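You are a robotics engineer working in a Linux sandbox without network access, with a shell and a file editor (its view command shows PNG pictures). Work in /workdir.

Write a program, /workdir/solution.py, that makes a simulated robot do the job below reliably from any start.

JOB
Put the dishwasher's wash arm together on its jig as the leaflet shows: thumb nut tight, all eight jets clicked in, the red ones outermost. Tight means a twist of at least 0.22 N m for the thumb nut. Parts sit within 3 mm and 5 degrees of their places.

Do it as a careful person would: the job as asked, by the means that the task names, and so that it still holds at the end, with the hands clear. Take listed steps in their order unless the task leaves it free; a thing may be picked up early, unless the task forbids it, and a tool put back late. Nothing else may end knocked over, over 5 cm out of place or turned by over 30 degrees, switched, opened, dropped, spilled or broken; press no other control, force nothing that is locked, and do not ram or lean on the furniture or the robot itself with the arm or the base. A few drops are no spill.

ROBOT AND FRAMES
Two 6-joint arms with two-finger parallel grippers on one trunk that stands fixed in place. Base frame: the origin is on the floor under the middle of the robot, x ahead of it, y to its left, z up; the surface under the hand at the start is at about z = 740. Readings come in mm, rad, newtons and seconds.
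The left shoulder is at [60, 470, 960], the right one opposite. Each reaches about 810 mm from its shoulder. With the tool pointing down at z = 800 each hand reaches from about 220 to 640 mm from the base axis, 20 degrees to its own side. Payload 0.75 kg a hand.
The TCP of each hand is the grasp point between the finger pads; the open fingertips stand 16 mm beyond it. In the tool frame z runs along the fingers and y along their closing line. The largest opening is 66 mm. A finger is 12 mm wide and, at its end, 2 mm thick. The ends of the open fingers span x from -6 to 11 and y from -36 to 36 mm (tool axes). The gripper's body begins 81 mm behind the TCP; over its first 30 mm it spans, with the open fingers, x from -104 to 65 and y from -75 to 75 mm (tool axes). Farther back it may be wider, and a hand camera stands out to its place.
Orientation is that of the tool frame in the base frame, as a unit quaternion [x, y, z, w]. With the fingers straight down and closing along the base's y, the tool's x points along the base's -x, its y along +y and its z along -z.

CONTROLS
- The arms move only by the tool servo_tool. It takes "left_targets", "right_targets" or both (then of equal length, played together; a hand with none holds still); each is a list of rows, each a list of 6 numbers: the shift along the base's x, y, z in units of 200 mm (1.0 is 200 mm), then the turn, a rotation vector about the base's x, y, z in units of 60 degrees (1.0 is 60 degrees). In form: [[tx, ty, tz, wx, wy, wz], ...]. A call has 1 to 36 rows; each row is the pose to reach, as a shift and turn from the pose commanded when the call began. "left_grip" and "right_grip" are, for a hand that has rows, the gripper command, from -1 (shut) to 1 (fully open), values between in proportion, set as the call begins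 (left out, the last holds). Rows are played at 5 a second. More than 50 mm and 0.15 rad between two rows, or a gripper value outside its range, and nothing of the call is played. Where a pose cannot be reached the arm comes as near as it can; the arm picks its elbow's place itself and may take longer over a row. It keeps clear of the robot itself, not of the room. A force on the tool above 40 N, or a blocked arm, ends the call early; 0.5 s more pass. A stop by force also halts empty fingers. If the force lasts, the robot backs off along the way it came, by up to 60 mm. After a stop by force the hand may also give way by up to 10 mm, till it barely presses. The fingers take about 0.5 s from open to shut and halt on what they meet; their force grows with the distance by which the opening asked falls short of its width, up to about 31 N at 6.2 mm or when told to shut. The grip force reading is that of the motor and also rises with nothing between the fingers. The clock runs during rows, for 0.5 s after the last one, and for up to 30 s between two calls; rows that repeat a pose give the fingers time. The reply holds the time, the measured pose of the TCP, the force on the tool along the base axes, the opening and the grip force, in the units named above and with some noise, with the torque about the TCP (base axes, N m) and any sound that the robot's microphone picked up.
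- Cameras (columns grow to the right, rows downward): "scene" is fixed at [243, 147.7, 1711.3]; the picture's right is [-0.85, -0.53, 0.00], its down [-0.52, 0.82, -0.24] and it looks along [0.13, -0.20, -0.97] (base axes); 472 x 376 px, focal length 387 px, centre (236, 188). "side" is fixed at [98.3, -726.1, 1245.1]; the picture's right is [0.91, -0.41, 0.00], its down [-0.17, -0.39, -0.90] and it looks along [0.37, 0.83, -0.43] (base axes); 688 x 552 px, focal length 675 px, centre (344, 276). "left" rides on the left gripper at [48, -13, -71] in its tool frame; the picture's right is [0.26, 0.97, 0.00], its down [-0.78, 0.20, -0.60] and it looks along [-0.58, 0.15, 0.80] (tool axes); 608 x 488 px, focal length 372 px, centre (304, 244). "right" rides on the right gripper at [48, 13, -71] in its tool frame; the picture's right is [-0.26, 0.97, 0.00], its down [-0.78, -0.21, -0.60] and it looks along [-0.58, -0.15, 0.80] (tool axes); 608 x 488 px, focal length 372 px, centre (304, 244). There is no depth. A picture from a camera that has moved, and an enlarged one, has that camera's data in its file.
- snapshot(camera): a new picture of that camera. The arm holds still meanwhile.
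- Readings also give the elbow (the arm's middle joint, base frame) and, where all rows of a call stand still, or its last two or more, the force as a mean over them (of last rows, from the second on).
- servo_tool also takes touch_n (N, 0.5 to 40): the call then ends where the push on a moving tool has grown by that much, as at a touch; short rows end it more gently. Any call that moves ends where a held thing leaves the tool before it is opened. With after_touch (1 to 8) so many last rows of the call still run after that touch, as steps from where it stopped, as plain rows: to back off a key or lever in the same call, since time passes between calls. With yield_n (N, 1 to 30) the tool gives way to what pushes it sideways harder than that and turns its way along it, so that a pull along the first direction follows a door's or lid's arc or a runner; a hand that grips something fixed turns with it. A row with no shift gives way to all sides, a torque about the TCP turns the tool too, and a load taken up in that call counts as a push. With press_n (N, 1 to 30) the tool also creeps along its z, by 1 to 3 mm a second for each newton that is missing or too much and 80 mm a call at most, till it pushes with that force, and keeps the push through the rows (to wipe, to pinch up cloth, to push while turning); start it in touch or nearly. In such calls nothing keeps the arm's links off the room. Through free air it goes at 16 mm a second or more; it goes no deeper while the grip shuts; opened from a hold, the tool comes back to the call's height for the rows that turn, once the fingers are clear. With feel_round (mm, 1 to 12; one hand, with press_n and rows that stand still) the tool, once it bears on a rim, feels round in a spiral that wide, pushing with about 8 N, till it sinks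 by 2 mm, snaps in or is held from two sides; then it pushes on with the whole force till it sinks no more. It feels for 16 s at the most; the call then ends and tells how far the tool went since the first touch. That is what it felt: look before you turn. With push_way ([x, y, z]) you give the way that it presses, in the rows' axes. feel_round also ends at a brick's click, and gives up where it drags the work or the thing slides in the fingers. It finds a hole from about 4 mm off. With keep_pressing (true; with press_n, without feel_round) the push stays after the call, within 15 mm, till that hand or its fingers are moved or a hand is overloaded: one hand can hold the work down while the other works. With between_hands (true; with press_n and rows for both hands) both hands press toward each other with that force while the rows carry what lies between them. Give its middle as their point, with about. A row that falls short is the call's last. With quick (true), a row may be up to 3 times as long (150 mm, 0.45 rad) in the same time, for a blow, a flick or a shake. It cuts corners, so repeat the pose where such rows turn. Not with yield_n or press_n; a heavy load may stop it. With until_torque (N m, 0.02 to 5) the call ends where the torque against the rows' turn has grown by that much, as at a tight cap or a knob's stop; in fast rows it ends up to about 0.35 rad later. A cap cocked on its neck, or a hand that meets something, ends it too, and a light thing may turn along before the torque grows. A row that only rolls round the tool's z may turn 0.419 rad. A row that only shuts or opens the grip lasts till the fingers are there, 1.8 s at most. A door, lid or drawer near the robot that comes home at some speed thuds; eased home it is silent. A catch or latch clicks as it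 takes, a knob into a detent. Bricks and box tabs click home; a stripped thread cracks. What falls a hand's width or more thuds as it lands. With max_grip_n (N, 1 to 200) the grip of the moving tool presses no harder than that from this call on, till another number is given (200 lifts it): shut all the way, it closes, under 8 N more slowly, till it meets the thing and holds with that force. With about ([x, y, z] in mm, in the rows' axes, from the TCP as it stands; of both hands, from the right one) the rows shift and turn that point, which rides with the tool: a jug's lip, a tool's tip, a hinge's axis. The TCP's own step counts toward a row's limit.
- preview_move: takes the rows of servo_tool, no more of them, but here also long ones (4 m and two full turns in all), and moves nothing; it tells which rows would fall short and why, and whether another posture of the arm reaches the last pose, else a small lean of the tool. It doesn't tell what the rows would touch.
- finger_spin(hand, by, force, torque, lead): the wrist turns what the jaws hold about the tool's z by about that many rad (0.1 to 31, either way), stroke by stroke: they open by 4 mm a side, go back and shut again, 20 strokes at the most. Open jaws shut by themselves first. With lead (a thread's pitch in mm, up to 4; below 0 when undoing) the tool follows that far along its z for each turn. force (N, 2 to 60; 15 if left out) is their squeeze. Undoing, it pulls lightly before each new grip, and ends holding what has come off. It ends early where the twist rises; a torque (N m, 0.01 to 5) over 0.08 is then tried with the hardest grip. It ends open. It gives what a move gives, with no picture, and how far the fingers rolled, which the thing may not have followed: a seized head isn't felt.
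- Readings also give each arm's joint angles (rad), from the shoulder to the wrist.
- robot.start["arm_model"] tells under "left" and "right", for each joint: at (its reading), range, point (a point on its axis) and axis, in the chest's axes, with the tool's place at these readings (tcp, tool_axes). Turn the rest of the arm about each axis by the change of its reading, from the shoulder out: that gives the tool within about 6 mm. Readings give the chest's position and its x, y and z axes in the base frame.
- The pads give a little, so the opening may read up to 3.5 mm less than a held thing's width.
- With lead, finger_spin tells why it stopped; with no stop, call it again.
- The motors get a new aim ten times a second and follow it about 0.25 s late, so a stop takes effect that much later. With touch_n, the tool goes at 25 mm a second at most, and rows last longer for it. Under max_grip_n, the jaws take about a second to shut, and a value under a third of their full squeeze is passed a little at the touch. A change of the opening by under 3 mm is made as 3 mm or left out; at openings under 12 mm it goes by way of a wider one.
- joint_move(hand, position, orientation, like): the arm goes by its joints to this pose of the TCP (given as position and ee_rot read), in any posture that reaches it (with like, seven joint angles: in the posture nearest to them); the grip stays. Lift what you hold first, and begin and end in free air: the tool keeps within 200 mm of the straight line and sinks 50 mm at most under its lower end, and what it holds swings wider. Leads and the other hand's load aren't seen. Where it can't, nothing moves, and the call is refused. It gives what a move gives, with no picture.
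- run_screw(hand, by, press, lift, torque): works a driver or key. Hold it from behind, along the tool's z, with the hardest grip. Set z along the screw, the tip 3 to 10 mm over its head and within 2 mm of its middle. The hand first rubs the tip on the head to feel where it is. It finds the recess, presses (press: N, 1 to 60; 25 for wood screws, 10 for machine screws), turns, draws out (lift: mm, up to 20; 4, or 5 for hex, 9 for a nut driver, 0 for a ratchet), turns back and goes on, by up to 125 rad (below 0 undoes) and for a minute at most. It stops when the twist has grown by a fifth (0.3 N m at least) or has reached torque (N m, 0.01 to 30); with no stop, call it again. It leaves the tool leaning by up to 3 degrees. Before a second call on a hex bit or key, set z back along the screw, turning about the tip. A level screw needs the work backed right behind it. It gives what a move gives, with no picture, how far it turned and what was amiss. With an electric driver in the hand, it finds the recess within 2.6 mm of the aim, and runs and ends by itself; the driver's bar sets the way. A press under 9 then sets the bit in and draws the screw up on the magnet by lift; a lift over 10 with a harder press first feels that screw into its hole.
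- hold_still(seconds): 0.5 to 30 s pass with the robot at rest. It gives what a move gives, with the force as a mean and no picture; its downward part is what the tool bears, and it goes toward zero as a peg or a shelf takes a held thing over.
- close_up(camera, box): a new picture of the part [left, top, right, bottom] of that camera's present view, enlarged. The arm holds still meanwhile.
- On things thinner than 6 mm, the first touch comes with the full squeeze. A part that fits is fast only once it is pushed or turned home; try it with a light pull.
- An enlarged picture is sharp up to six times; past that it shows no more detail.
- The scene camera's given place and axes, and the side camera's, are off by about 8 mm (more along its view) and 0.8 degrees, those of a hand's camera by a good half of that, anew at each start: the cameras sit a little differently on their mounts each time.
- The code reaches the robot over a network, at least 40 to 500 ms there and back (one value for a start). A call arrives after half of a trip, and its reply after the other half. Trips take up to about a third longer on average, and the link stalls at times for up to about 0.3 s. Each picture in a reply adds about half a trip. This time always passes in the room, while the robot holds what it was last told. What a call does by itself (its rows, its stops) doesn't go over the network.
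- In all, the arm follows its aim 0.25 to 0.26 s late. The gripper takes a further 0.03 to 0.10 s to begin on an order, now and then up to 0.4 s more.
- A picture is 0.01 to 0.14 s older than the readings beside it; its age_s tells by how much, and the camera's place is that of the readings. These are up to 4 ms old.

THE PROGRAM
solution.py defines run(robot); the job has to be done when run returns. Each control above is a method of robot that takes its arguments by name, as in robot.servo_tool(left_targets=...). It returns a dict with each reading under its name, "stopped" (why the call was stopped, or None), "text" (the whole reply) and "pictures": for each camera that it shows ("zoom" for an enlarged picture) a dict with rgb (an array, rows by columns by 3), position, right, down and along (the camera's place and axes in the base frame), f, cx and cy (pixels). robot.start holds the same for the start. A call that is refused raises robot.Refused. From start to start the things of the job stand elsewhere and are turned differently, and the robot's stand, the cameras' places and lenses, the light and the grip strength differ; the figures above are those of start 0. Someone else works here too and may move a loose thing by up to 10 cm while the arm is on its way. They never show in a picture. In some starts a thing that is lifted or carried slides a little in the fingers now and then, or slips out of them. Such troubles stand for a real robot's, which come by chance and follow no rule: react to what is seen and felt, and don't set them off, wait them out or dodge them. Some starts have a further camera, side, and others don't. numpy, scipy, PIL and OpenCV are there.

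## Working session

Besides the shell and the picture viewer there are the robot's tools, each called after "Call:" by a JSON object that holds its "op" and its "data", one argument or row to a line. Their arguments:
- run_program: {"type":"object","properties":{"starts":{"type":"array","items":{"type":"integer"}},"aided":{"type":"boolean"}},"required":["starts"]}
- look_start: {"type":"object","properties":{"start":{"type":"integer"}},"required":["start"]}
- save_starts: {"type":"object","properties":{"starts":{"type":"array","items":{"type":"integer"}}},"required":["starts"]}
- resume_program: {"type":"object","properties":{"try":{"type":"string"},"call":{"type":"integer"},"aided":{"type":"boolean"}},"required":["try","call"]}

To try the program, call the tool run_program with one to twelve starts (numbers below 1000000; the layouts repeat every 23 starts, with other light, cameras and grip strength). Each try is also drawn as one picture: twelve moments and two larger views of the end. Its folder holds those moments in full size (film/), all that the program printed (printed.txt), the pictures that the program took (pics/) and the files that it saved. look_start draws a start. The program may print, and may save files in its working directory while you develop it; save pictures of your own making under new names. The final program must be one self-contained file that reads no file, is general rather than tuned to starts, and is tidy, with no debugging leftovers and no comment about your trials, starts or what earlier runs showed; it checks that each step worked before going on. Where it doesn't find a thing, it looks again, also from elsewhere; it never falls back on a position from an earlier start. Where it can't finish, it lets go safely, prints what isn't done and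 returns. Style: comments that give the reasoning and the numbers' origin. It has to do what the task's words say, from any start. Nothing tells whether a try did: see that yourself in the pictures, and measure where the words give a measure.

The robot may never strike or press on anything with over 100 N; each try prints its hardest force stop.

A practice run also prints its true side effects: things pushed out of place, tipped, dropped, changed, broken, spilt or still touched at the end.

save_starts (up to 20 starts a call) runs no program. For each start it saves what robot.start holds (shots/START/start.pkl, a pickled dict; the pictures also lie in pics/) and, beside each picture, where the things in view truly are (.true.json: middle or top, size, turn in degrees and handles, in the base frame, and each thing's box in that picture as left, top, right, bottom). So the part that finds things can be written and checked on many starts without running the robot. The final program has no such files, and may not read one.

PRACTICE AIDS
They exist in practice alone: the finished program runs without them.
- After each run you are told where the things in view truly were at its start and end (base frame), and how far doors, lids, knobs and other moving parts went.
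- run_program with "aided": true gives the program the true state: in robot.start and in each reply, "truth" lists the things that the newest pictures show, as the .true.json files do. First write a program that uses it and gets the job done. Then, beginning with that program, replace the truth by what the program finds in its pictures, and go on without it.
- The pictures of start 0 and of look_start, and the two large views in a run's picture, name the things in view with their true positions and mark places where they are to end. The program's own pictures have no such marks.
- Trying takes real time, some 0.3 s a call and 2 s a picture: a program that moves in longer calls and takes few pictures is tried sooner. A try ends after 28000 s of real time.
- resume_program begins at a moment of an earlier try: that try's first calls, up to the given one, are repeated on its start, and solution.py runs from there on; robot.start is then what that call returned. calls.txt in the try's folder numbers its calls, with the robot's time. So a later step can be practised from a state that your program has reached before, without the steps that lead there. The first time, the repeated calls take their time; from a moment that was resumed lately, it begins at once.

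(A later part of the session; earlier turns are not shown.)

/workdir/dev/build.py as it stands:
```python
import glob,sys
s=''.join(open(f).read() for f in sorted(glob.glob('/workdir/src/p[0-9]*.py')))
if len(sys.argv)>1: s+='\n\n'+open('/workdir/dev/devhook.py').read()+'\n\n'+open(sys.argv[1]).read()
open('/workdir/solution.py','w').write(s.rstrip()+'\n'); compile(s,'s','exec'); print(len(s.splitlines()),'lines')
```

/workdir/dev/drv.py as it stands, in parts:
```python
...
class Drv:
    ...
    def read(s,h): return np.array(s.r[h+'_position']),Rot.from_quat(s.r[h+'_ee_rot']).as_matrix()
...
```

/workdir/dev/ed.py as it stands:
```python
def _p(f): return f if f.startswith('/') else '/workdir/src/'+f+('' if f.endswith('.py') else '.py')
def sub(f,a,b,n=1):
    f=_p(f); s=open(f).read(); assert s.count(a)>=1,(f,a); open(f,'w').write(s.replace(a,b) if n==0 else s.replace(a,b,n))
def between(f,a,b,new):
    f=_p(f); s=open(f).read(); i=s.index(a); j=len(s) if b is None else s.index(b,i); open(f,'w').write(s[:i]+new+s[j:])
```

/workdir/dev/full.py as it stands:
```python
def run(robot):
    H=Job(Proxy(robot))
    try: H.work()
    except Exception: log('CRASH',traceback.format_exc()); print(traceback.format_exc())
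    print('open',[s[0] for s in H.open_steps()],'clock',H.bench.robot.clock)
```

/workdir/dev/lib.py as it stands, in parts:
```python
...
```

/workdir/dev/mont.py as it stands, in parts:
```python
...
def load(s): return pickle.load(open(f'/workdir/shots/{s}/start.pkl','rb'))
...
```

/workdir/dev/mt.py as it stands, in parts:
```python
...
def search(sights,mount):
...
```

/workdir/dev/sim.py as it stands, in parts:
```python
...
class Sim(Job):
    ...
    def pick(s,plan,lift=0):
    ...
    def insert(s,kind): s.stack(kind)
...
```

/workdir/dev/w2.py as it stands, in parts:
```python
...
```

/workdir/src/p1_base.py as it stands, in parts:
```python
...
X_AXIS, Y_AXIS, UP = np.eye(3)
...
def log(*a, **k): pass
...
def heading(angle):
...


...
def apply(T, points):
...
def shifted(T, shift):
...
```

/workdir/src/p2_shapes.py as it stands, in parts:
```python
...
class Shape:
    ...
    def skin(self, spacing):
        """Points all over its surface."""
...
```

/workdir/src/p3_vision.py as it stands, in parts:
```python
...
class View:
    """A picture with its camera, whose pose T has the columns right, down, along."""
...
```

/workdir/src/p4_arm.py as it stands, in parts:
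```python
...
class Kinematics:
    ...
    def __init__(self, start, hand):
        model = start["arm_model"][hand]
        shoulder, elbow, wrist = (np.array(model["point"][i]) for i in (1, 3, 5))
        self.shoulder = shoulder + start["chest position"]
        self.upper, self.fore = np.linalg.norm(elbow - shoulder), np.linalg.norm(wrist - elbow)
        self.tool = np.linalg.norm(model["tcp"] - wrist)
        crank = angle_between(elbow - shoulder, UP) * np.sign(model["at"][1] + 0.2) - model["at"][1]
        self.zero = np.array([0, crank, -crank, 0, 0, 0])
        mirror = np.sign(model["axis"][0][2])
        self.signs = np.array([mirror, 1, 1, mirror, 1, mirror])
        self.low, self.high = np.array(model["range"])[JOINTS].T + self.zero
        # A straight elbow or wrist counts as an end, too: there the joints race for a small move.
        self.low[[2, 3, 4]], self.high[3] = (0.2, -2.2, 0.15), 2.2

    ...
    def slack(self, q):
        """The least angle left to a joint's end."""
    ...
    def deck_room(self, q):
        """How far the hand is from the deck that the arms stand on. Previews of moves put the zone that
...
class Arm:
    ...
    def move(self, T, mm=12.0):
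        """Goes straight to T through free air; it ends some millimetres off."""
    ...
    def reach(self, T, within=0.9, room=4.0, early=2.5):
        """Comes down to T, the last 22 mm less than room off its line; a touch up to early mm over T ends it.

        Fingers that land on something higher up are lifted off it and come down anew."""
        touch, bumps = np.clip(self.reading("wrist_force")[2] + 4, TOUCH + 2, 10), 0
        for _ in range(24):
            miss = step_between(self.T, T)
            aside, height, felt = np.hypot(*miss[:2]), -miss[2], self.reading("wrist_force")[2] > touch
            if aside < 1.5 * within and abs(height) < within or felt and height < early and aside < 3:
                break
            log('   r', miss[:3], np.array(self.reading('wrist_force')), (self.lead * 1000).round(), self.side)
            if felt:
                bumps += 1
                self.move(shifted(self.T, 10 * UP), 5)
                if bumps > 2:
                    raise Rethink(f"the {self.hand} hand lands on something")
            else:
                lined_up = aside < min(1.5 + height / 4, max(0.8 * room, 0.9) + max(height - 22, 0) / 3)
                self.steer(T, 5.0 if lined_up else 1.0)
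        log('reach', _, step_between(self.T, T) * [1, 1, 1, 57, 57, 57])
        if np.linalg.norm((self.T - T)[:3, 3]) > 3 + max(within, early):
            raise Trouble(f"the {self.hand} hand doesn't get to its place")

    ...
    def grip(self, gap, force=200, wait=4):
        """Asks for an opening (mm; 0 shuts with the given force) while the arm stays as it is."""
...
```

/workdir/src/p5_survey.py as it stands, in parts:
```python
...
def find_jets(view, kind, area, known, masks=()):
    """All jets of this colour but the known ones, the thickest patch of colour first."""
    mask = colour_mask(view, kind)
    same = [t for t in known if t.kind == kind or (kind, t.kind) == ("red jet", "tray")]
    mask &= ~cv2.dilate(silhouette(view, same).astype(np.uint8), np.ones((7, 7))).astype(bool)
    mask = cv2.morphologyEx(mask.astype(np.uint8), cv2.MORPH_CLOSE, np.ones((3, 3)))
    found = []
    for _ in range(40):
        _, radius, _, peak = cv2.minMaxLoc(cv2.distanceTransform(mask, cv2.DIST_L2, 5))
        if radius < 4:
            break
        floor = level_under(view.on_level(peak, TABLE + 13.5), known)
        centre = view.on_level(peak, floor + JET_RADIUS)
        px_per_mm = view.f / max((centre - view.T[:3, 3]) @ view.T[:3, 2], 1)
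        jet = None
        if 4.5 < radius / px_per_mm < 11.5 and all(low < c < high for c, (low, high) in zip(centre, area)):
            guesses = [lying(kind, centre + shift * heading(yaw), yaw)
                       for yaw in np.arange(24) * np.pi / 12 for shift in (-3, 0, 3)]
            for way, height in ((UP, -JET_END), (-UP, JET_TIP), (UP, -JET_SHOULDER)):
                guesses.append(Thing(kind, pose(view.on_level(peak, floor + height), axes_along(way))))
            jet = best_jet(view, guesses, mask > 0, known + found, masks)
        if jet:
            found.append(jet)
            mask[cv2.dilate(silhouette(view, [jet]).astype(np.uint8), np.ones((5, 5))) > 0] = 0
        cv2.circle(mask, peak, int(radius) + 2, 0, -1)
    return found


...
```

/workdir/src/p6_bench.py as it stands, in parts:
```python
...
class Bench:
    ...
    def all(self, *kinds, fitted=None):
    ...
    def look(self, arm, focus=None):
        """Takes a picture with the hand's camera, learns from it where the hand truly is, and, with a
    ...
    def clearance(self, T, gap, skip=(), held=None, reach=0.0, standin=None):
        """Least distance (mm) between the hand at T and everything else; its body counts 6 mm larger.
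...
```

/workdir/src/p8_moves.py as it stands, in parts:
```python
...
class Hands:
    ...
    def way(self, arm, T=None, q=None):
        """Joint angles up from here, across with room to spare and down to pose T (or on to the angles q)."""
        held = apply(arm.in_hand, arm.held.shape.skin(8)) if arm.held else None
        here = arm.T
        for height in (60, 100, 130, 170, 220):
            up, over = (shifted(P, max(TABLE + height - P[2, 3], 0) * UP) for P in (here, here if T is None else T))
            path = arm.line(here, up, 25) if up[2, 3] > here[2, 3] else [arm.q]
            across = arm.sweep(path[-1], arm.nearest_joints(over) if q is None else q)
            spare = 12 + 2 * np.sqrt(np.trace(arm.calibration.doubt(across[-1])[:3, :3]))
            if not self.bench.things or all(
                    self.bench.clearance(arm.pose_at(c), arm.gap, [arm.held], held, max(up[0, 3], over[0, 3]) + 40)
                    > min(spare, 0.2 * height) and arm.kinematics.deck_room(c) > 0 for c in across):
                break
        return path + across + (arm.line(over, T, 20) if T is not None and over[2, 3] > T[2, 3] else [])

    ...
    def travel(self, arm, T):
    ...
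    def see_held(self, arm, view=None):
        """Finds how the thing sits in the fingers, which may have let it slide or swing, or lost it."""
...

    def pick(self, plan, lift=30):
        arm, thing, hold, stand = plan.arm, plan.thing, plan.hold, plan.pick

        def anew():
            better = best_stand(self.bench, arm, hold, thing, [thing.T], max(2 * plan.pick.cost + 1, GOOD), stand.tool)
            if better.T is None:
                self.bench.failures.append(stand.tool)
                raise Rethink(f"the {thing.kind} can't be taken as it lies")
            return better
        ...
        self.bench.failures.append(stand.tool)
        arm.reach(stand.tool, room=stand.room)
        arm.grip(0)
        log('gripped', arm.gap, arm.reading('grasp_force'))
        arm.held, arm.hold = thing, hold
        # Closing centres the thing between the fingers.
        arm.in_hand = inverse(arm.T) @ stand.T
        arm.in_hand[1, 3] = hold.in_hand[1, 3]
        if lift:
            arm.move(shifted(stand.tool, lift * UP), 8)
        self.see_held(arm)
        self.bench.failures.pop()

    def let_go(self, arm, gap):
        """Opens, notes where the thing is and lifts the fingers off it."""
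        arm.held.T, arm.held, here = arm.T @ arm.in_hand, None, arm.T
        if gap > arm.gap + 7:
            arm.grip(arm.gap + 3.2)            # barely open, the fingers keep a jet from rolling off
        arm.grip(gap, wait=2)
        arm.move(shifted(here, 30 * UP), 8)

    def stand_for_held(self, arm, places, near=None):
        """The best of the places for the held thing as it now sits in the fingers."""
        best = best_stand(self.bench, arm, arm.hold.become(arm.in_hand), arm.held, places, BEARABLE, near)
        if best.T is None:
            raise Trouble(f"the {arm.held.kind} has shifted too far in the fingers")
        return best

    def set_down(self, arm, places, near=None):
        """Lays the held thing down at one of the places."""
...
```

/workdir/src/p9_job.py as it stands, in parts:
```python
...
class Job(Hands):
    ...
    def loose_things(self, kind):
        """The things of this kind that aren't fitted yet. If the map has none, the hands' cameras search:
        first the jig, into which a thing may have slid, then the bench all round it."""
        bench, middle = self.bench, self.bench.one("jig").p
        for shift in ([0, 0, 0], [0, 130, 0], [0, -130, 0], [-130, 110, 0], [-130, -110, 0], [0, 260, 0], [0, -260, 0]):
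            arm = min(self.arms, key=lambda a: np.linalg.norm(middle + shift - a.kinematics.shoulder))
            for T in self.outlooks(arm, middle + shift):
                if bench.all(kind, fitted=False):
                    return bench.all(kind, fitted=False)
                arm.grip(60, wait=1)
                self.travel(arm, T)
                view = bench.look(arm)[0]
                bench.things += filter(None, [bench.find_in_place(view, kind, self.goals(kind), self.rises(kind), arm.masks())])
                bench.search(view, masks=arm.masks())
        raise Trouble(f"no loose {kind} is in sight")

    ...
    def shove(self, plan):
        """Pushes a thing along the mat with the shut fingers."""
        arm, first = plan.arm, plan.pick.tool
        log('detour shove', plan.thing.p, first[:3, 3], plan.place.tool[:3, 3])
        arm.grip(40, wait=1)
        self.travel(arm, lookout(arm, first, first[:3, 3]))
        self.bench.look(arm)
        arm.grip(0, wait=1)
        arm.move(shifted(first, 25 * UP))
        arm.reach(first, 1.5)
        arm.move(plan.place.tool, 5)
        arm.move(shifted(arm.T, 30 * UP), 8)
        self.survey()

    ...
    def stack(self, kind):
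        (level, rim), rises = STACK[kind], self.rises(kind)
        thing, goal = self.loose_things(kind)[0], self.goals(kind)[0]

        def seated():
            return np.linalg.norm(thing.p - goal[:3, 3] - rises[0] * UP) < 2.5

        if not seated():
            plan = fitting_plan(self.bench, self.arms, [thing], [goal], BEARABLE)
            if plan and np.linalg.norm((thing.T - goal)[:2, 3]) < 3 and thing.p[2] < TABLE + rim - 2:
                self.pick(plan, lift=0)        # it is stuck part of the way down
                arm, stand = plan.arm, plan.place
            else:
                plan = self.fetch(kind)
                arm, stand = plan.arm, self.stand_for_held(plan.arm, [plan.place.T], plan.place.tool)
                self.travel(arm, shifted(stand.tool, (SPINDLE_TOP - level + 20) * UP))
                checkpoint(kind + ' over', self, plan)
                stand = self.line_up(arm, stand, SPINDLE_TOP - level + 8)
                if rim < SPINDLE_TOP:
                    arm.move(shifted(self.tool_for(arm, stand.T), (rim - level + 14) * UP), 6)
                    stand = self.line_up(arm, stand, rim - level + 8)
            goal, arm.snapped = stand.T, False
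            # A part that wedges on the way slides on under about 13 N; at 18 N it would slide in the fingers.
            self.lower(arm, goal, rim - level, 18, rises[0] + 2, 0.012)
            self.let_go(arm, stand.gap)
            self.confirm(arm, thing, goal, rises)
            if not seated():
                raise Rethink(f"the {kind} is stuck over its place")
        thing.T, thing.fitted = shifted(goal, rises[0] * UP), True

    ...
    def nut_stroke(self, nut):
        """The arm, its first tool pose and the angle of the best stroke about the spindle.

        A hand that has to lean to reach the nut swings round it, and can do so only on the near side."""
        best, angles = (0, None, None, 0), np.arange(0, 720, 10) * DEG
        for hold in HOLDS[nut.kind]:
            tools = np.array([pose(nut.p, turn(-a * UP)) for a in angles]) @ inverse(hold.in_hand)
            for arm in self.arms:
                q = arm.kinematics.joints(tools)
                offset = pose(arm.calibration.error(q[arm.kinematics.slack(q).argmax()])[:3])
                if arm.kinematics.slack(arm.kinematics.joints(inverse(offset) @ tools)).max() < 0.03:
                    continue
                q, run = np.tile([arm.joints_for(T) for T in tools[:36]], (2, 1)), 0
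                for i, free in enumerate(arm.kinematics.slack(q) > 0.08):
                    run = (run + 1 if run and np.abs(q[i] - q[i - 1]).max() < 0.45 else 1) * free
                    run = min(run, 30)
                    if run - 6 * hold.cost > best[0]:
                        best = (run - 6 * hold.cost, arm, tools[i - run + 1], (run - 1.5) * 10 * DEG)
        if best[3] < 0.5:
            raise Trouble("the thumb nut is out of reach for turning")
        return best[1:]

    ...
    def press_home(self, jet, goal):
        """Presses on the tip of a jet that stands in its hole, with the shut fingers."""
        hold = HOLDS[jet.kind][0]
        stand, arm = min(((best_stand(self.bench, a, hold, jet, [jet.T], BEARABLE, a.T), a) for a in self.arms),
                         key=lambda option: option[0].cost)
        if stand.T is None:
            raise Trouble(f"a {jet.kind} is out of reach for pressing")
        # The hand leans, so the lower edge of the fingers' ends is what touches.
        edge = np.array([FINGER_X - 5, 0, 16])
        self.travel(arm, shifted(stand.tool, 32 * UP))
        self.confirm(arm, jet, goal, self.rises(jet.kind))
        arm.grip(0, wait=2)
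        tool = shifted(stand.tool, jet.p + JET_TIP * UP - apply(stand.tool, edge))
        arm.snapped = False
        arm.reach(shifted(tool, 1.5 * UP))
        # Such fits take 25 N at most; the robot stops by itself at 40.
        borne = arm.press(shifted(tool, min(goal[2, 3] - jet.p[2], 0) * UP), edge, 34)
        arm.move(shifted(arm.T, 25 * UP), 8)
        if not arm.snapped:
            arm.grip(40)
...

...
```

```bash
cd /workdir; dev/L 024_start9 28 60 | cut -c1-170 | grep -v " r \["; dev/L 024_start1 118 175 | cut -c1-150 | grep -v " r \["
```

```text
 148 reach 6 [-1.15 0.3 0.26 -0.06 0.16 0.18]
 152 CHECKPOINT DONE make room call 86 clock 172.30
 152 plan bush [493. 173. 741.] l[2.2: 0.7 l20 g14 > 1.1 l20 g14]
 162 #013 look left unsure 0.008 score 0.81 [0.12 -0.94 1.39 0.05 -0.06 -0.03]
 162 locate bush 0.93 126 []
 164 #014 look left unsure 0.005 score 0.65 [0.05 -0.43 -0.26 0.06 0.07 0.01]
 164 close 0.01 166
 164 TROUBLE put the bush on the bush isn't where it was 
 165 plan bush [494. 174. 742.] l[2.2: 0.7 l19 g14 > 1.1 l20 g14]
 167 #015 look left unsure 0.004 score 0.63 [0.16 -0.03 0.43 0.03 -0.07 0.]
 167 locate bush 0.00 126 []
 167 TROUBLE put the bush on the bush isn't where it was 
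 181 CHECKPOINT stock call 109 clock 210.50
 182 plan bush [417. 177. 741.] l[2.2: 0.7 l20 g14 > 1.1 l20 g14]
 190 #016 look left unsure 0.007 score 0.91 [-0.11 0.54 0.26 0.01 -0.06 -0.]
 190 locate bush 0.95 124 []
 192 #017 look left unsure 0.006 score 0.89 [0.03 0. 0.34 -0.01 -0.1 0.02]
 192 close 0.91 159
 196 reach 4 [-1.17 0.37 -0.89 0.11 0.23 -0.1]
 197 gripped 16.60 27.80
 200 #018 held bush [0.87] [-0.73 0.85 -0.03 -0.45 -0.26 -0.06]
 218 CHECKPOINT bush over call 128 clock 263.50
 219 #019 look left unsure 0.007 score 0.84 [0.36 0.44 0.32 -0.13 -0.05 0.]
 219 #020 held bush [0.84] [0.41 -0.1 3.56 0.18 2.9 0.03]
 309 reach 4 [0.86 0.72 0.07 -0.08 0.38 0.07]
 310 gripped 16.60 31.30
 313 #033 held bush [0.86] [0.25 0.06 0.78 -0.16 -0.04 -0.05]
 325 CHECKPOINT bush over call 192 clock 373.40
 326 #034 look right unsure 0.023 score 0.87 [-0.54 -1.05 1.38 -0.26 0.46 -0.03]
 326 #035 held bush [0.7, 0.44, 0.4, 0.29, 0.25] [-0.05 -0.07 0.1 0.1 0.07 0.03]
 326 line up [0.76 1.58 -5.62 0.9 -2.25 0.01]
 329 #036 look right unsure 0.005 score 0.87 [0.27 0.12 0.16 0.05 -0.02 0.03]
 329 #037 held bush [0.72, 0.44, 0.44, 0.3, 0.27] [0.03 0.06 -0.14 -0.09 -0.08 -0.01]
 329 line up [1.46 0.52 6.38 0.5 -0.71 0.]
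 330 lower 0 off [-1.84 -0.69 63.13] tilt 0.8 F [0.9 0.8 -0.5] M [-0.03 0.02 -0.02] lead [9. -55. 38. -18. -39. 16.]
 331 lower 0 off [-0.18 0.19 63.77] tilt 0.3 F [3.6 3.4 -0.5] M [-0.07 0.09 -0.02] lead [7. -53. 39. -14. -36. 14.]
 332 lower 0 off [0.31 0.66 63.11] tilt 0.2 F [3.8 4.6 0.4] M [-0.09 0.06 0.01] lead [4. -53. 42. -12. -38. 14.]
 333 lower 0 off [0.11 0.04 60.84] tilt 0.1 F [4.6 4.5 -0.6] M [-0.11 0.05 0.] lead [4. -52. 40. -11. -36. 14.]
 334 lower 0 off [0.66 0.28 60.98] tilt 0.2 F [4. 3.4 -0.5] M [-0.07 0.05 0.] lead [4. -51. 45. -10. -40. 15.]
 335 lower 0 off [0.51 -0.27 58.95] tilt 0.2 F [3.4 5.8 -0.6] M [-0.09 0.04 0.01] lead [4. -48. 39. -8. -35. 15.]
 336 press off [0.01 -0.43 55.72] tilt 0.4 F [2.8 3.7 -0.4] M [-0.07 0.08 0.01] lead [5. -31. 29. -12. -25. 13.]
 337 press off [0.42 -0.14 55.65] tilt 0.5 F [1.3 0.4 0.] M [-0.1 0.07 0.01] lead [8. -19. 32. -13. -33. 14.]
 337 press off [0.42 0.13 51.27] tilt 0.9 F [-0.2 -0.4 2.3] M [-0.05 0.11 -0.01] lead [8. -6. 24. -13. -26. 12.]
 338 press off [0.8 0.37 47.35] tilt 1.0 F [-3. -4.2 8.6] M [-0.16 0.18 0.02] lead [7. 7. 27. -9. -34. 9.]
 339 press off [-0.08 0.06 34.04] tilt 0.4 F [1.1 -0.4 1.6] M [0.17 -0.22 0.04] lead [5. 0. 25. -3. -10. 10.]
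 340 press off [-0.21 0.16 18.88] tilt 0.8 F [4.1 3.9 2.8] M [-0.04 -0.01 0.04] lead [7. -3. 39. -12. -26. 20.]
 342 press off [-0.22 0.1 9.51] tilt 0.5 F [4. 5.1 2.9] M [-0.03 0.01 -0.01] lead [8. -2. 37. -14. -24. 19.]
 343 press off [-0.29 0.1 4.8] tilt 0.5 F [4.1 4.6 1.7] M [-0.03 0.07 0.01] lead [9. -3. 40. -17. -28. 21.]
 344 press off [-0.39 -0.1 2.43] tilt 0.1 F [3.2 5.2 3.1] M [-0.07 0.08 0.01] lead [7. -1. 36. -12. -25. 20.]
 345 press off [-0.32 -0.04 0.34] tilt 0.1 F [4.1 3.8 3.5] M [-0.07 0.1 -0.02] lead [7. -2. 37. -12. -26. 20.]
 346 press off [-0.09 -0.11 0.25] tilt 0.1 F [1.1 0.6 10.3] M [-0.03 -0.06 0.] lead [6. 17. 24. -5. -9. 12.]
 347 eased off [-0.22 -0.02 0.13] tilt 0.3 F [0.4 0. 1.8] M [0.04 -0.09 0.01] lead [5. -3. 23. -10. -19. 15.]
 351 #038 in place bush 0.79 [-0.15 -0.17 0.16] 0.39
 351 CHECKPOINT DONE put the bush on call 217 clock 399.90
 352 plan wash arm [613. -71. 741.] r[4.7: 2.6 l30 g14 > 1.4 l30 g14]
 355 #039 look right unsure 0.008 score 0.91 [0.02 -1.04 -0.74 0.02 0.02 -0.01]
 355 locate wash arm 0.99 335 []
 357 #040 look right unsure 0.006 score 0.91 [-0.19 -0.12 -0.18 0.04 0.05 -0.03]
 357 close 0.97 336
 362 reach 7 [-0.08 -0.68 0.17 -0.04 0.13 -0.17]
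 363 gripped 31.20 30.80
 367 #041 held wash arm [0.85] [0.91 0.25 1.11 0.03 0.78 -0.15]
 370 CHECKPOINT wash arm over call 234 clock 423.30
 370 #042 look right unsure 0.007 score 0.87 [0.45 -0.13 0.58 0. -0.06 0.1]
 371 #043 held wash arm [0.82] [-0.25 -0.02 -0.75 0.53 -1.55 0.28]
 371 line up [0.59 0.64 -18.92 0.7 -1.63 -0.39]
 375 #044 look right unsure 0.006 score 0.86 [-0.1 0.08 -0.28 -0.01 -0.04 -0.02]
 375 #045 held wash arm [0.88] [0.16 0.03 0.7 -0.38 1.38 -0.25]
 375 line up [1.35 0.55 -12.28 -1.01 1.7 -0.27]
 376 lower 0 off [-1.32 -0.46 40.6] tilt 1.1 F [-3.5 -3.2 -1.9] M [0.07 -0.06 0.01] lead [6. 24. -7. -5. -3. 9.]
 378 lower 0 off [-0.73 0.34 37.] tilt 0.6 F [-2.4 -3.1 -1.1] M [0.05 -0.03 0.03] lead [7. 26. -10. -9. 2. 16.]
```

```bash
cd /workdir; python - <<'EOF'
import glob,re
for f in sorted(glob.glob('runs/02[134]_start*/log.txt')):
    L=open(f).read().splitlines()
    i=[k for k,l in enumerate(L) if 'CHECKPOINT wash arm over' in l]
    if not i: continue
    pl=[l for l in L[:i[0]] if 'plan wash' in l][-1]
    out=[]
    for l in L[i[0]:]:
        m=re.search(r'(press|lower \d+) off \[\s*(\S+)\s+(\S+)\s+(\S+)\s*\] tilt (\S+) F \[\s*(\S+)\s+(\S+)\s+(\S+)\s*\]',l)
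        if m and float(m[4])<27: out.append('%.0f:%.0f(%.1f)'%(float(m[4]),float(m[8]),(float(m[2])**2+float(m[3])**2)**.5))
        if 'in place' in l: out.append(l[l.index('in place')+17:]); break
    print(f[5:16],pl[pl.index('plan')+14:],'\n    ',' '.join(out))
EOF
```

```text
021_start0/ [551. -90. 741.] r[2.8: 1.5 l25 g14 > 0.9 l25 g14] 
     23:-2(1.6) 15:-0(0.5) 7:-1(0.7) 2:-1(0.5) 2:0(0.6) 1:3(0.9) 1:9(1.3)  0.85 [0.49 0.76 1.31]
021_start1/ [596. 276. 741.] l[1.7: 1.0 l5 g14 > 0.7 l5 g14] 
     27:-2(1.1) 26:-0(1.4) 25:0(0.4) 25:2(0.8) 25:2(1.0) 23:6(1.5)  0.75 [ 0.63 -0.73 22.27]
021_start2/ [578.  67. 741.] l[3.0: 1.3 l30 g14 > 1.0 l30 g14] 
     24:-1(1.4) 24:0(1.2) 24:2(0.9) 23:3(0.6) 18:6(4.2)  0.60 [ 0.8  -0.53 26.49]
021_start3/ [631.  86. 741.] l[5.0: 2.3 l34 g14 > 1.7 l35 g14] 
     27:-0(0.2) 24:-1(0.2) 23:-1(0.1) 12:-2(0.2) 6:-0(0.5) 6:3(0.7) 6:5(1.1) 5:8(1.6)
023_start1/ [596. 276. 741.] l[1.9: 1.1 l5 g14 > 0.8 l5 g14] 
     26:-0(0.1) 25:3(0.3) 25:3(0.4) 24:4(0.7) 22:6(0.7) 20:10(0.5) 16:13(1.8) 16:16(1.8) 15:16(1.7) 13:18(1.8)  0.56 [-0.63  0.81 21.47] 0.43
023_start2/ [578.  67. 741.] l[3.2: 1.4 l30 g14 > 1.1 l30 g14] 
     25:-2(0.3) 24:2(0.4) 24:2(0.5) 23:3(0.7) 22:5(0.5) 19:9(0.4) 16:13(0.2) 12:13(1.1) 10:16(2.0) 9:16(1.9) 7:16(1.6) 5:20(1.0)  0.74 [-0.34 -0.65  5.62] 1.97
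023_start3/ [631.  86. 741.] l[5.4: 2.7 l35 g14 > 1.8 l35 g14] 
     25:-1(1.1) 24:-1(0.8) 24:-0(1.5) 22:-2(1.2) 21:-2(1.2) 13:-1(1.2) 7:-2(0.7) 6:1(0.8) 6:3(1.1) 5:5(1.4) 3:8(1.4) 1:10(0.2)  0.95 [-0.27  0.5   0.68] 0.67
024_start1/ [596. 276. 741.] l[1.7: 1.0 l5 g14 > 0.7 l5 g14] 
     24:1(1.1) 24:2(1.1) 23:7(1.0) 22:6(1.3) 18:10(2.3) 16:17(2.8) 15:15(2.9) 14:16(2.7) 12:16(2.0) 10:14(1.7) 10:18(1.6) 6:16(1.4) 6:15(1.5) 3:15(1.1) -0:14(1.2)  0.65 [-0.45  0.39  4.26] 1.27
024_start11 [613. -71. 741.] r[4.7: 2.6 l30 g14 > 1.4 l30 g14] 
     27:3(1.8) 27:3(1.9) 27:2(1.7) 25:-2(0.3) 23:-0(1.6) 20:-1(1.5) 13:-1(1.0) 7:0(1.3) 6:4(0.5) 4:6(0.8) 2:10(0.9)  0.85 [-0.28 -0.62  1.5 ] 0.96
024_start4/ [514.  36. 741.] l[3.0: 1.3 l25 g14 > 1.2 l25 g14] 
     26:-2(0.1) 25:-2(0.5) 24:2(0.8) 24:2(0.9) 24:6(0.8) 22:7(0.5) 17:14(1.0) 17:12(1.6) 16:16(1.8) 14:17(1.9) 13:17(1.9) 9:16(1.7) 6:21(1.5) 5:13(1.5) 5:16(1.5) 1:18(1.6)  0.72 [-0.01  0.59  0.52] 2.02
024_start5/ [608. 230. 741.] l[2.2: 1.3 l9 g14 > 0.9 l10 g14] 
     26:-1(0.8) 24:-1(1.3) 22:-1(0.3) 16:-1(1.1) 8:-1(0.3) 6:2(0.4) 4:3(0.2) 4:6(0.3) 2:8(0.3)  0.79 [0.01 0.09 2.84] 0.85
024_start6/ [619. 146. 741.] l[3.4: 1.7 l25 g14 > 1.2 l25 g14] 
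     26:-1(1.3) 25:1(1.4) 25:1(1.1) 24:2(1.2) 24:4(1.7) 24:4(1.8) 24:1(0.8) 24:3(0.8) 24:4(1.0) 22:3(0.1) 22:4(0.1) 21:10(0.1) 19:14(0.2) 17:14(0.8) 13:16(3.4) 13:18(3.2) 12:17(3.2) 12:20(3.1) 11:21(2.3) 11:20(2.3) 11:16(2.3) 11:22(2.0)  0.79 [-0.12  0.38 15.38] 3.08
024_start8/ [637. -24. 742.] r[8.4: 4.0 l44 g14 > 2.8 l45 g14] 
     26:-1(1.1) 20:0(3.1) 18:1(2.7) 9:0(1.8) 8:4(1.1) 6:9(1.1) 6:12(2.0) 2:17(2.6) 2:18(2.6) 2:16(2.3) 2:23(2.1)  0.81 [-0.08 -0.44  0.27] 0.53
024_start9/ [577.  33. 741.] l[5.1: 2.6 l35 g9 > 1.5 l35 g14] 
     26:-1(0.3) 25:-1(1.2) 23:-1(0.9) 22:1(1.1) 21:3(0.9) 19:7(1.9) 16:10(0.1) 13:13(0.8) 9:14(1.9) 8:15(2.2) 7:17(2.5) 4:18(2.4) 4:19(2.3) 4:18(1.6) -1:20(1.2)  0.91 [ 0.06  1.05 -0.41] 0.96
```

```bash
cd /workdir
python - <<'EOF'
import sys; sys.path.insert(0,'dev')
from ed import *
sub('p4_arm','''        # A straight elbow or wrist counts as an end, too: there the joints race for a small move.
        self.low[[2, 3, 4]], self.high[3] = (0.2, -2.2, 0.15), 2.2''','''        # A nearly straight elbow or wrist counts as an end, too: there the joints race for a small move,
        # and their friction reads as a large force.
        self.low[[2, 3, 4]], self.high[3] = (0.38, -2.2, 0.15), 2.2''')
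sub('p9_job','arm.kinematics.slack(q) > 0.08','arm.kinematics.slack(q) > 0.14')
sub('p4_arm','felt and height < early and aside < 3:','felt and height < early + 2 * bumps and aside < 3:')
sub('p4_arm','if np.linalg.norm((self.T - T)[:3, 3]) > 3 + max(within, early):','if np.linalg.norm((self.T - T)[:3, 3]) > 3 + max(within, early + 2 * bumps):')
sub('p4_arm','''        Fingers that land on something higher up are lifted off it and come down anew."""''','''        Fingers that land on something higher up are lifted off it and come down anew; if they keep landing
        only a little higher, it is the map's height that is off."""''')
sub('p9_job','''        self.travel(arm, shifted(stand.tool, 32 * UP))
        self.confirm''','''        arm.grip(40, wait=1)
        self.travel(arm, shifted(stand.tool, 32 * UP))
        self.bench.look(arm)
        self.confirm''')
sub('p9_job','arm.reach(shifted(tool, 1.5 * UP))','arm.reach(shifted(tool, 1.5 * UP), early=5)')
sub('p5_survey','''    mask = cv2.morphologyEx(mask.astype(np.uint8), cv2.MORPH_CLOSE, np.ones((3, 3)))
    found = []''','''    mask = cv2.morphologyEx(mask.astype(np.uint8), cv2.MORPH_CLOSE, np.ones((3, 3)))
    # Glare and the nozzle leave holes in the colour.
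    cv2.drawContours(mask, cv2.findContours(mask, cv2.RETR_EXTERNAL, cv2.CHAIN_APPROX_SIMPLE)[0], -1, 1, cv2.FILLED)
    found = []''')
sub('p9_job','''        for shift in ([0, 0, 0], [0, 130, 0], [0, -130, 0], [-130, 110, 0], [-130, -110, 0], [0, 260, 0], [0, -260, 0]):
''','''        for shift in np.array([[x, y, 0] for x in (-40, -170, -280) for y in (0, 150, -150)] + [[-90, 300, 0], [-90, -300, 0]]):
''')
sub('p8_moves','''            if not self.bench.things or all(''','''            checked = across + [(a + b) / 2 for a, b in zip(across, across[1:])]
            if not self.bench.things or all(''')
sub('p8_moves','arm.kinematics.deck_room(c) > 0 for c in across):','arm.kinematics.deck_room(c) > 0 for c in checked):')
sub('p8_moves','''        if lift:
            arm.move(shifted(stand.tool, lift * UP), 8)
        self.see_held(arm)
        self.bench.failures.pop()
''','''        if lift:
            self.lift(arm)
        self.see_held(arm)
        self.bench.failures.pop()

    def lift(self, arm):
        """Lifts what was taken; a thing that lies partly under another is drawn out first."""
        here, held = arm.T, apply(arm.in_hand, arm.held.shape.skin(4))

        def room(shift):
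            way = [shift / 2 + 3 * UP] + [shift + z * UP for z in (4, 14, 26, 40, 55)]
            return min(self.bench.clearance(shifted(here, s), arm.gap, [arm.held], held, here[0, 3] + 40) for s in way)

        out = np.zeros(3)
        if room(out) < 0:
            shifts = [length * heading(a * np.pi / 6) for length in (8, 16, 26, 40) for a in range(12)]
            out = max([out] + shifts, key=lambda s: min(room(s), 3) - 0.03 * np.linalg.norm(s))
            log('way out', out, room(out))
            arm.move(shifted(here, out + 4 * UP), 5)
        arm.move(shifted(here, out + 30 * UP), 8)
''')
sub('p8_moves','def pick(self, plan, lift=30):','def pick(self, plan, lift=True):')
sub('p9_job','self.pick(plan, lift=0)        #','self.pick(plan, lift=False)    #')
EOF
cat >> dev/w2.py <<'EOF'
f=D+'pics/1613_zoom.json'; v=View(dict(json.load(open(f)),rgb=np.array(Image.open(f[:-4]+'png').convert('RGB')))); v.T=b.scene_camera
for t in find_jets(v,'blue jet',b.area,b.things): print(t.p,t.axis)
EOF
python dev/w2.py | tail -2; export OMP_NUM_THREADS=1; timeout 560 python dev/sim.py 'range(12)' | cut -c1-200
```

```text
/workdir/runs/024_start6/pics/1613_zoom.json
[314.77 -23.82 757.49] [-0.01 -0.02  1.  ]
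5 ok worst 7.0 t48 detours 6
ok 12 of 12
```

```bash
cd /workdir; python dev/build.py dev/full.py
```

```text
2128 lines
```

Call:
{"op": "run_program", "data": {
  "starts": [4,6,7,8,9,10]
}}

```text
start 4: the program ran to its end; ended at 1248 s after 822 calls; force stops 0; side effects: none; picture: runs/025_start4/film.png
truly, at the start (base frame, mm): bearing bush middle [395.0, 184.0, 758.0], turned -131.0 degrees; wash arm middle [514.0, 50.0, 755.0], turned -93.0 degrees; thrust ring middle [340.0, -176.0, 747.0], turned -31.0 degrees; thumb nut middle [445.0, -290.0, 750.0], turned -117.0 degrees; blue jet middle [336.0, -122.0, 750.0], turned 11.0 degrees; blue jet middle [342.0, -70.0, 750.0], turned 91.0 degrees; blue jet middle [346.0, 14.0, 750.0], turned -15.0 degrees; red jet middle [505.0, -165.0, 750.0], turned 154.0 degrees; blue jet middle [389.0, -71.0, 756.0], turned 46.0 degrees; blue jet middle [294.0, -158.0, 750.0], turned -86.0 degrees; blue jet middle [451.0, 104.0, 750.0], turned 159.0 degrees; red jet middle [350.0, 78.0, 750.0], turned -83.0 degrees; jet drainer middle [295.0, 60.0, 749.0], turned -90.0 degrees; scrap tray middle [335.0, 300.0, 756.0], turned -90.0 degrees; knurled nut middle [425.0, 445.0, 890.0], turned -90.0 degrees; spray guard middle [425.0, 445.0, 872.0], turned -90.0 degrees
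truly, at the end (base frame, mm): bearing bush middle [420.0, -60.0, 788.0], turned -94.0 degrees; wash arm middle [420.0, -60.0, 793.0], turned -90.0 degrees; thrust ring middle [420.0, -60.0, 813.0], turned -134.0 degrees; thumb nut middle [420.0, -60.0, 828.0], turned -149.0 degrees; blue jet middle [420.0, -106.0, 802.0], turned -72.0 degrees; blue jet middle [420.0, 22.0, 802.0], turned -149.0 degrees; blue jet middle [420.0, -178.0, 802.0], turned 96.0 degrees; red jet middle [420.0, -214.0, 802.0], turned -85.0 degrees; blue jet middle [420.0, -14.0, 802.0], turned -170.0 degrees; blue jet middle [420.0, -142.0, 802.0], turned -75.0 degrees; blue jet middle [420.0, 58.0, 802.0], turned 80.0 degrees; red jet middle [421.0, 94.0, 802.0], turned 146.0 degrees; jet drainer middle [295.0, 60.0, 749.0], turned -90.0 degrees; scrap tray middle [335.0, 300.0, 756.0], turned -90.0 degrees
open [] clock 1248.0

start 6: the program ran to its end; ended at 1735 s after 1012 calls; force stops 0; side effects: none; picture: runs/025_start6/film.png
truly, at the start (base frame, mm): bearing bush middle [396.0, 49.0, 758.0], turned 75.0 degrees; wash arm middle [624.0, 126.0, 755.0], turned -93.0 degrees; thrust ring middle [480.0, -146.0, 747.0], turned -51.0 degrees; thumb nut middle [516.0, -82.0, 750.0], turned 173.0 degrees; blue jet middle [482.0, 217.0, 750.0], turned -109.0 degrees; blue jet middle [307.0, 209.0, 748.0], turned 64.0 degrees; blue jet middle [424.0, -121.0, 750.0], turned -37.0 degrees; red jet middle [540.0, 130.0, 756.0], turned 71.0 degrees; blue jet middle [700.0, 185.0, 748.0], turned 138.0 degrees; blue jet middle [424.0, -21.0, 750.0], turned 112.0 degrees; blue jet middle [465.0, 247.0, 750.0], turned -63.0 degrees; red jet middle [368.0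, -50.0, 750.0], turned 78.0 degrees; jet drainer middle [394.0, 177.0, 749.0], turned -90.0 degrees; scrap tray middle [435.0, 450.0, 756.0], turned -90.0 degrees
truly, at the end (base frame, mm): bearing bush middle [520.0, 90.0, 788.0], turned 106.0 degrees; wash arm middle [520.0, 90.0, 793.0], turned -90.0 degrees; thrust ring middle [520.0, 90.0, 813.0], turned 3.0 degrees; thumb nut middle [520.0, 90.0, 828.0], turned 159.0 degrees; blue jet middle [520.0, 136.0, 802.0], turned 124.0 degrees; blue jet middle [520.0, 8.0, 802.0], turned -167.0 degrees; blue jet middle [520.0, -28.0, 802.0], turned -108.0 degrees; red jet middle [521.0, 244.0, 802.0], turned 117.0 degrees; blue jet middle [520.0, 44.0, 802.0], turned -92.0 degrees; blue jet middle [520.0, 172.0, 802.0], turned -175.0 degrees; blue jet middle [521.0, 208.0, 802.0], turned 63.0 degrees; red jet middle [520.0, -64.0, 802.0], turned -103.0 degrees
open [] clock 1734.9

start 7: the program ran to its end; ended at 1693 s after 924 calls; force stops 0; side effects: none; picture: runs/025_start7/film.png
truly, at the start (base frame, mm): bearing bush middle [410.0, 51.0, 758.0], turned -32.0 degrees; wash arm middle [634.0, 233.0, 755.0], turned 99.0 degrees; thrust ring middle [349.0, 64.0, 747.0], turned -32.0 degrees; thumb nut middle [344.0, 0.0, 750.0], turned 63.0 degrees; blue jet middle [488.0, 86.0, 756.0], turned 130.0 degrees; blue jet middle [467.0, 6.0, 750.0], turned -146.0 degrees; blue jet middle [324.0, -146.0, 750.0], turned -64.0 degrees; red jet middle [510.0, 225.0, 750.0], turned 61.0 degrees; blue jet middle [454.0, 135.0, 750.0], turned 9.0 degrees; blue jet middle [519.0, -76.0, 750.0], turned -138.0 degrees; blue jet middle [552.0, 110.0, 756.0], turned 33.0 degrees; red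 jet middle [318.0, 250.0, 750.0], turned -69.0 degrees; jet drainer middle [395.0, 210.0, 749.0], turned -90.0 degrees; scrap tray middle [435.0, 450.0, 756.0], turned -90.0 degrees
truly, at the end (base frame, mm): bearing bush middle [520.0, 90.0, 788.0], turned -16.0 degrees; wash arm middle [520.0, 90.0, 793.0], turned 90.0 degrees; thrust ring middle [520.0, 90.0, 813.0], turned 41.0 degrees; thumb nut middle [520.0, 90.0, 828.0], turned 135.0 degrees; blue jet middle [520.0, -28.0, 802.0], turned -113.0 degrees; blue jet middle [520.0, 44.0, 802.0], turned 124.0 degrees; blue jet middle [520.0, 8.0, 802.0], turned -108.0 degrees; red jet middle [520.0, 244.0, 802.0], turned -1.0 degrees; blue jet middle [520.0, 136.0, 802.0], turned 93.0 degrees; blue jet middle [520.0, 172.0, 802.0], turned -176.0 degrees; blue jet middle [520.0, 208.0, 802.0], turned 68.0 degrees; red jet middle [520.0, -64.0, 802.0], turned -115.0 degrees
open [] clock 1692.9

start 8: the program ran to its end; ended at 368 s after 230 calls; force stops 0; side effects: none; picture: runs/025_start8/film.png
truly, at the start (base frame, mm): bearing bush middle [364.0, -162.0, 758.0], turned -150.0 degrees; wash arm middle [630.0, -36.0, 755.0], turned 93.0 degrees; thrust ring middle [524.0, -227.0, 747.0], turned 138.0 degrees; thumb nut middle [344.0, -231.0, 750.0], turned 77.0 degrees; blue jet middle [339.0, -52.0, 750.0], turned -54.0 degrees; blue jet middle [449.0, -60.0, 750.0], turned -85.0 degrees; blue jet middle [313.0, 260.0, 754.0], turned 129.0 degrees; red jet middle [569.0, -160.0, 750.0], turned 90.0 degrees; blue jet middle [429.0, -197.0, 750.0], turned 47.0 degrees; blue jet middle [403.0, -27.0, 750.0], turned -158.0 degrees; blue jet middle [464.0, 179.0, 750.0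], turned -75.0 degrees; red jet middle [541.0, 222.0, 750.0], turned 37.0 degrees; jet drainer middle [395.0, 110.0, 749.0], turned -90.0 degrees; scrap tray middle [435.0, 350.0, 756.0], turned -90.0 degrees
truly, at the end (base frame, mm): bearing bush middle [520.0, -10.0, 788.0], turned 149.0 degrees; wash arm middle [600.0, -89.0, 757.0], turned 97.0 degrees; thrust ring middle [524.0, -227.0, 747.0], turned 138.0 degrees; thumb nut middle [344.0, -231.0, 750.0], turned 77.0 degrees; blue jet middle [339.0, -52.0, 750.0], turned -54.0 degrees; blue jet middle [449.0, -60.0, 750.0], turned -85.0 degrees; blue jet middle [313.0, 260.0, 754.0], turned 129.0 degrees; red jet middle [516.0, -158.0, 750.0], turned -3.0 degrees; blue jet middle [429.0, -197.0, 750.0], turned 47.0 degrees; blue jet middle [403.0, -27.0, 750.0], turned -158.0 degrees; blue jet middle [464.0, 179.0, 750.0], turned -75.0 degrees; red jet middle [541.0, 222.0, 750.0], turned 37.0 degrees
open ['put the wash arm on', 'make room', 'put the thrust ring on', 'put the thumb nut on', 'tighten the thumb nut', 'click in a blue jet', 'click in a blue jet', 'click in a blue jet', 'click in a blue jet', 'click in a blue jet', 'click in a blue jet', 'click in a red jet', 'click in a red jet'] clock 367.8

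start 9: the program ran to its end; ended at 1798 s after 913 calls; force stops 0; side effects: none; picture: runs/025_start9/film.png
truly, at the start (base frame, mm): bearing bush middle [497.0, 156.0, 758.0], turned 47.0 degrees; wash arm middle [580.0, 15.0, 755.0], turned 93.0 degrees; thrust ring middle [303.0, -141.0, 747.0], turned -34.0 degrees; thumb nut middle [380.0, -113.0, 750.0], turned 160.0 degrees; blue jet middle [413.0, 18.0, 750.0], turned 171.0 degrees; blue jet middle [498.0, 230.0, 750.0], turned -48.0 degrees; blue jet middle [291.0, -55.0, 750.0], turned 79.0 degrees; red jet middle [287.0, 135.0, 750.0], turned -19.0 degrees; blue jet middle [362.0, 260.0, 748.0], turned 131.0 degrees; blue jet middle [420.0, -209.0, 750.0], turned 163.0 degrees; blue jet middle [300.0, 228.0, 750.0], turned 162.0 degrees; red jet middle [500.0, 12.0, 756.0], turned 92.0 degrees; jet drainer middle [345.0, 110.0, 749.0], turned -90.0 degrees; scrap tray middle [385.0, 350.0, 756.0], turned -90.0 degrees
truly, at the end (base frame, mm): bearing bush middle [470.0, -10.0, 788.0], turned 75.0 degrees; wash arm middle [471.0, -9.0, 793.0], turned 90.0 degrees; thrust ring middle [470.0, -9.0, 813.0], turned -154.0 degrees; thumb nut middle [470.0, -10.0, 828.0], turned 77.0 degrees; blue jet middle [471.0, -55.0, 802.0], turned -174.0 degrees; blue jet middle [471.0, 73.0, 802.0], turned 73.0 degrees; blue jet middle [471.0, -91.0, 802.0], turned -78.0 degrees; red jet middle [470.0, -163.0, 802.0], turned -100.0 degrees; blue jet middle [471.0, 109.0, 802.0], turned 146.0 degrees; blue jet middle [471.0, -127.0, 802.0], turned -57.0 degrees; blue jet middle [471.0, 37.0, 802.0], turned 99.0 degrees; red jet middle [471.0, 145.0, 802.0], turned 56.0 degrees
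open [] clock 1797.5

start 10: the program ran to its end; ended at 1266 s after 854 calls; force stops 0; side effects: none; picture: runs/025_start10/film.png
truly, at the start (base frame, mm): bearing bush middle [388.0, -161.0, 758.0], turned 34.0 degrees; wash arm middle [589.0, -6.0, 755.0], turned -75.0 degrees; thrust ring middle [319.0, -76.0, 747.0], turned -136.0 degrees; thumb nut middle [305.0, 8.0, 750.0], turned 175.0 degrees; blue jet middle [456.0, 292.0, 750.0], turned 32.0 degrees; blue jet middle [386.0, 312.0, 748.0], turned -91.0 degrees; blue jet middle [576.0, 206.0, 750.0], turned -152.0 degrees; red jet middle [369.0, -14.0, 750.0], turned 82.0 degrees; blue jet middle [277.0, 170.0, 750.0], turned 25.0 degrees; blue jet middle [395.0, -78.0, 750.0], turned -110.0 degrees; blue jet middle [313.0, -188.0, 750.0], turned -102.0 degrees; red jet middle [452.0, 175.0, 750.0], turned -160.0 degrees; jet drainer middle [345.0, 160.0, 749.0], turned -90.0 degrees; scrap tray middle [385.0, 400.0, 756.0], turned -90.0 degrees; knurled nut middle [475.0, 545.0, 890.0], turned -90.0 degrees; spray guard middle [475.0, 545.0, 872.0], turned -90.0 degrees
truly, at the end (base frame, mm): bearing bush middle [470.0, 40.0, 788.0], turned -43.0 degrees; wash arm middle [470.0, 40.0, 793.0], turned -90.0 degrees; thrust ring middle [470.0, 40.0, 813.0], turned 128.0 degrees; thumb nut middle [470.0, 40.0, 828.0], turned -127.0 degrees; blue jet middle [471.0, 158.0, 802.0], turned 56.0 degrees; blue jet middle [471.0, 122.0, 802.0], turned 99.0 degrees; blue jet middle [470.0, -6.0, 802.0], turned -153.0 degrees; red jet middle [469.0, -114.0, 802.0], turned -89.0 degrees; blue jet middle [470.0, 86.0, 802.0], turned 76.0 degrees; blue jet middle [469.0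, -42.0, 802.0], turned -78.0 degrees; blue jet middle [469.0, -78.0, 802.0], turned -92.0 degrees; red jet middle [471.0, 194.0, 802.0], turned 100.0 degrees; jet drainer middle [345.0, 160.0, 749.0], turned -90.0 degrees
open [] clock 1266.3
```

```bash
cd /workdir; grep -h " mount" runs/025_start*/log.txt | cut -c1-120; dev/T 025 | cut -c1-170; dev/L 025_start8 | grep -v " r \[\|lower\|press" | tail -50 | cut -c1-170
```

```text
  40  mount left [0.91, 0.91, 0.91, 0.91] [ 3.49 -7.27  4.8   0.08  0.58 -0.41]
  61  mount right [0.97, 0.97, 0.97, 0.92] [ 5.09  1.44  2.12 -0.11  0.78  0.63]
  35  mount left [0.92, 0.92, 0.92, 0.9] [ 4.43 -3.43 -1.94  0.31  0.26  0.09]
  55  mount right [0.98, 0.59, 0.98, 0.54] [ 3.41 -0.04 -1.81 -0.09  0.11  0.43]
  46  mount left [0.96, 0.96, 0.65, 0.56] [-2.04  0.88 -4.52 -0.06  0.35 -0.14]
  69  mount right [0.99, 0.73, 0.99, 0.6] [-0.8  -0.63  1.98 -0.3   0.97  0.12]
  48  mount left [0.92, 0.92, 0.92, 0.59] [ 7.6   2.71  0.55 -0.32  0.26  0.15]
  71  mount right [0.97, 0.97, 0.49, 0.97] [-8.84 -2.83  5.81  0.12  0.87 -0.14]
  41  mount left [0.95, 0.92, 0.95, 0.8] [-0.27 -3.86  0.51  0.02  0.25 -0.51]
  62  mount right [0.92, 0.86, 0.93, 0.46] [ 4.21 -1.93 -0.78 -0.26  0.53  0.47]
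  49  mount left [0.92, 0.88, 0.92, 0.83] [ 4.74 -4.25 -8.24  0.21  0.44 -0.08]
  73  mount right [0.97, 0.97, 0.97, 0.6] [ 4.82 -2.16  2.23 -0.    0.26  0.03]
== /workdir/runs/025_start10 6 detours, 8 snaps
2 123 put the thrust ring on the thrust ring isn't where it was 
== /workdir/runs/025_start4 6 detours, 8 snaps
619 > red jet the red jet can't be taken as it lies 
== /workdir/runs/025_start6 5 detours, 8 snaps
2 38 put the bush on the bush isn't where it was 
5 136 put the wash arm on the wash arm is stuck over its place 
== /workdir/runs/025_start7 7 detours, 8 snaps
== /workdir/runs/025_start8 0 detours, 0 snaps
61 stopped in row 9 (right hand): the arm was blocked
62 put the wash arm on the right arm was stopped in row 9 (right hand): the arm was blocked
7 69 put the wash arm on the wash arm isn't where it was 
== /workdir/runs/025_start9 9 detours, 8 snaps
638 > red jet the red jet can't be taken as it lies 
 129 #014 look right unsure 0.011 score 0.93 [0.04 0.05 0.11 -0.02 0.06 0.]
 129 close 0.96 496
 133 reach 7 [-0.3 0.19 -0.3 0.04 0.06 0.26]
 135 gripped 30.20 33.00
 138 #015 held wash arm [0.99] [-0.56 0.27 0.59 -0.12 -0.56 0.27]
 141 TEXT servo_tool stopped in row 9 (right hand): the arm was blocked; the commanded pose is now the measured one
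 141 TROUBLE put the wash arm on the right arm was stopped in row 9 (right hand): the arm was blocked; the commanded pose is now the measured one 
 161 #016 in place wash arm 0.55 None None
 163 CHECKPOINT stock call 124 clock 169.60
 170 plan wash arm [473. 270. 741.] l[3.4: 1.2 l25 g14 > 1.7 l25 g14]
 177 #017 look left unsure 0.025 score 0.68 [-0.87 0.07 1.64 0.04 -0.16 0.02]
 179 #018 look left unsure 0.008 score 0.67 [-0.42 -0.21 0.44 0.07 -0.18 0.08]
 179 locate wash arm 0.37 295 []
 179 TROUBLE put the wash arm on the wash arm isn't where it was 
 187 #019 in place wash arm 0.55 None None
 189 CHECKPOINT stock call 142 clock 194.80
 196 plan wash arm [473. 270. 741.] l[3.4: 1.1 l25 g14 > 1.7 l25 g14]
 204 #020 look left unsure 0.014 score 0.36 [-1.23 1.21 0.34 0.05 0.03 0.01]
 204 locate wash arm 0.26 258 []
 204 TROUBLE put the wash arm on the wash arm isn't where it was 
 213 #021 in place wash arm 0.55 None None
 215 CHECKPOINT stock call 158 clock 223.60
 224 plan wash arm [473. 270. 741.] l[3.4: 1.1 l25 g14 > 1.7 l25 g14]
 233 #022 look left unsure 0.014 score 0.37 [-1.38 1.23 0.25 0.05 0.06 0.01]
 233 locate wash arm 0.27 255 []
 233 TROUBLE put the wash arm on the wash arm isn't where it was 
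 243 #023 in place wash arm 0.55 None None
 244 CHECKPOINT stock call 174 clock 252.10
 251 plan wash arm [473. 270. 741.] l[3.4: 1.1 l25 g14 > 1.7 l25 g14]
 259 #024 look left unsure 0.015 score 0.36 [-1.27 1.21 0.46 0.04 0.01 0.02]
 259 locate wash arm 0.26 261 []
 259 TROUBLE put the wash arm on the wash arm isn't where it was 
 269 #025 in place wash arm 0.55 None None
 270 CHECKPOINT stock call 190 clock 280.20
 277 plan wash arm [473. 270. 741.] l[3.4: 1.1 l25 g14 > 1.7 l25 g14]
 285 #026 look left unsure 0.015 score 0.36 [-1.44 1.21 0.37 0.03 0.04 0.01]
 285 locate wash arm 0.26 253 []
 285 TROUBLE put the wash arm on the wash arm isn't where it was 
 295 #027 in place wash arm 0.55 None None
 297 CHECKPOINT stock call 206 clock 308.60
 304 plan wash arm [473. 270. 741.] l[3.4: 1.1 l25 g14 > 1.7 l25 g14]
 312 #028 look left unsure 0.015 score 0.36 [-1.32 1.26 0.31 0.05 0.04 0.02]
 312 locate wash arm 0.26 248 []
 312 TROUBLE put the wash arm on the wash arm isn't where it was 
 323 #029 in place wash arm 0.55 None None
 325 CHECKPOINT stock call 222 clock 337.10
 332 plan wash arm [473. 270. 741.] l[3.4: 1.1 l25 g14 > 1.7 l25 g14]
 343 #030 look left unsure 0.014 score 0.36 [-1.32 1.32 0.37 0.06 0.02 0.02]
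 343 locate wash arm 0.26 253 []
 343 TROUBLE put the wash arm on the wash arm isn't where it was 
```

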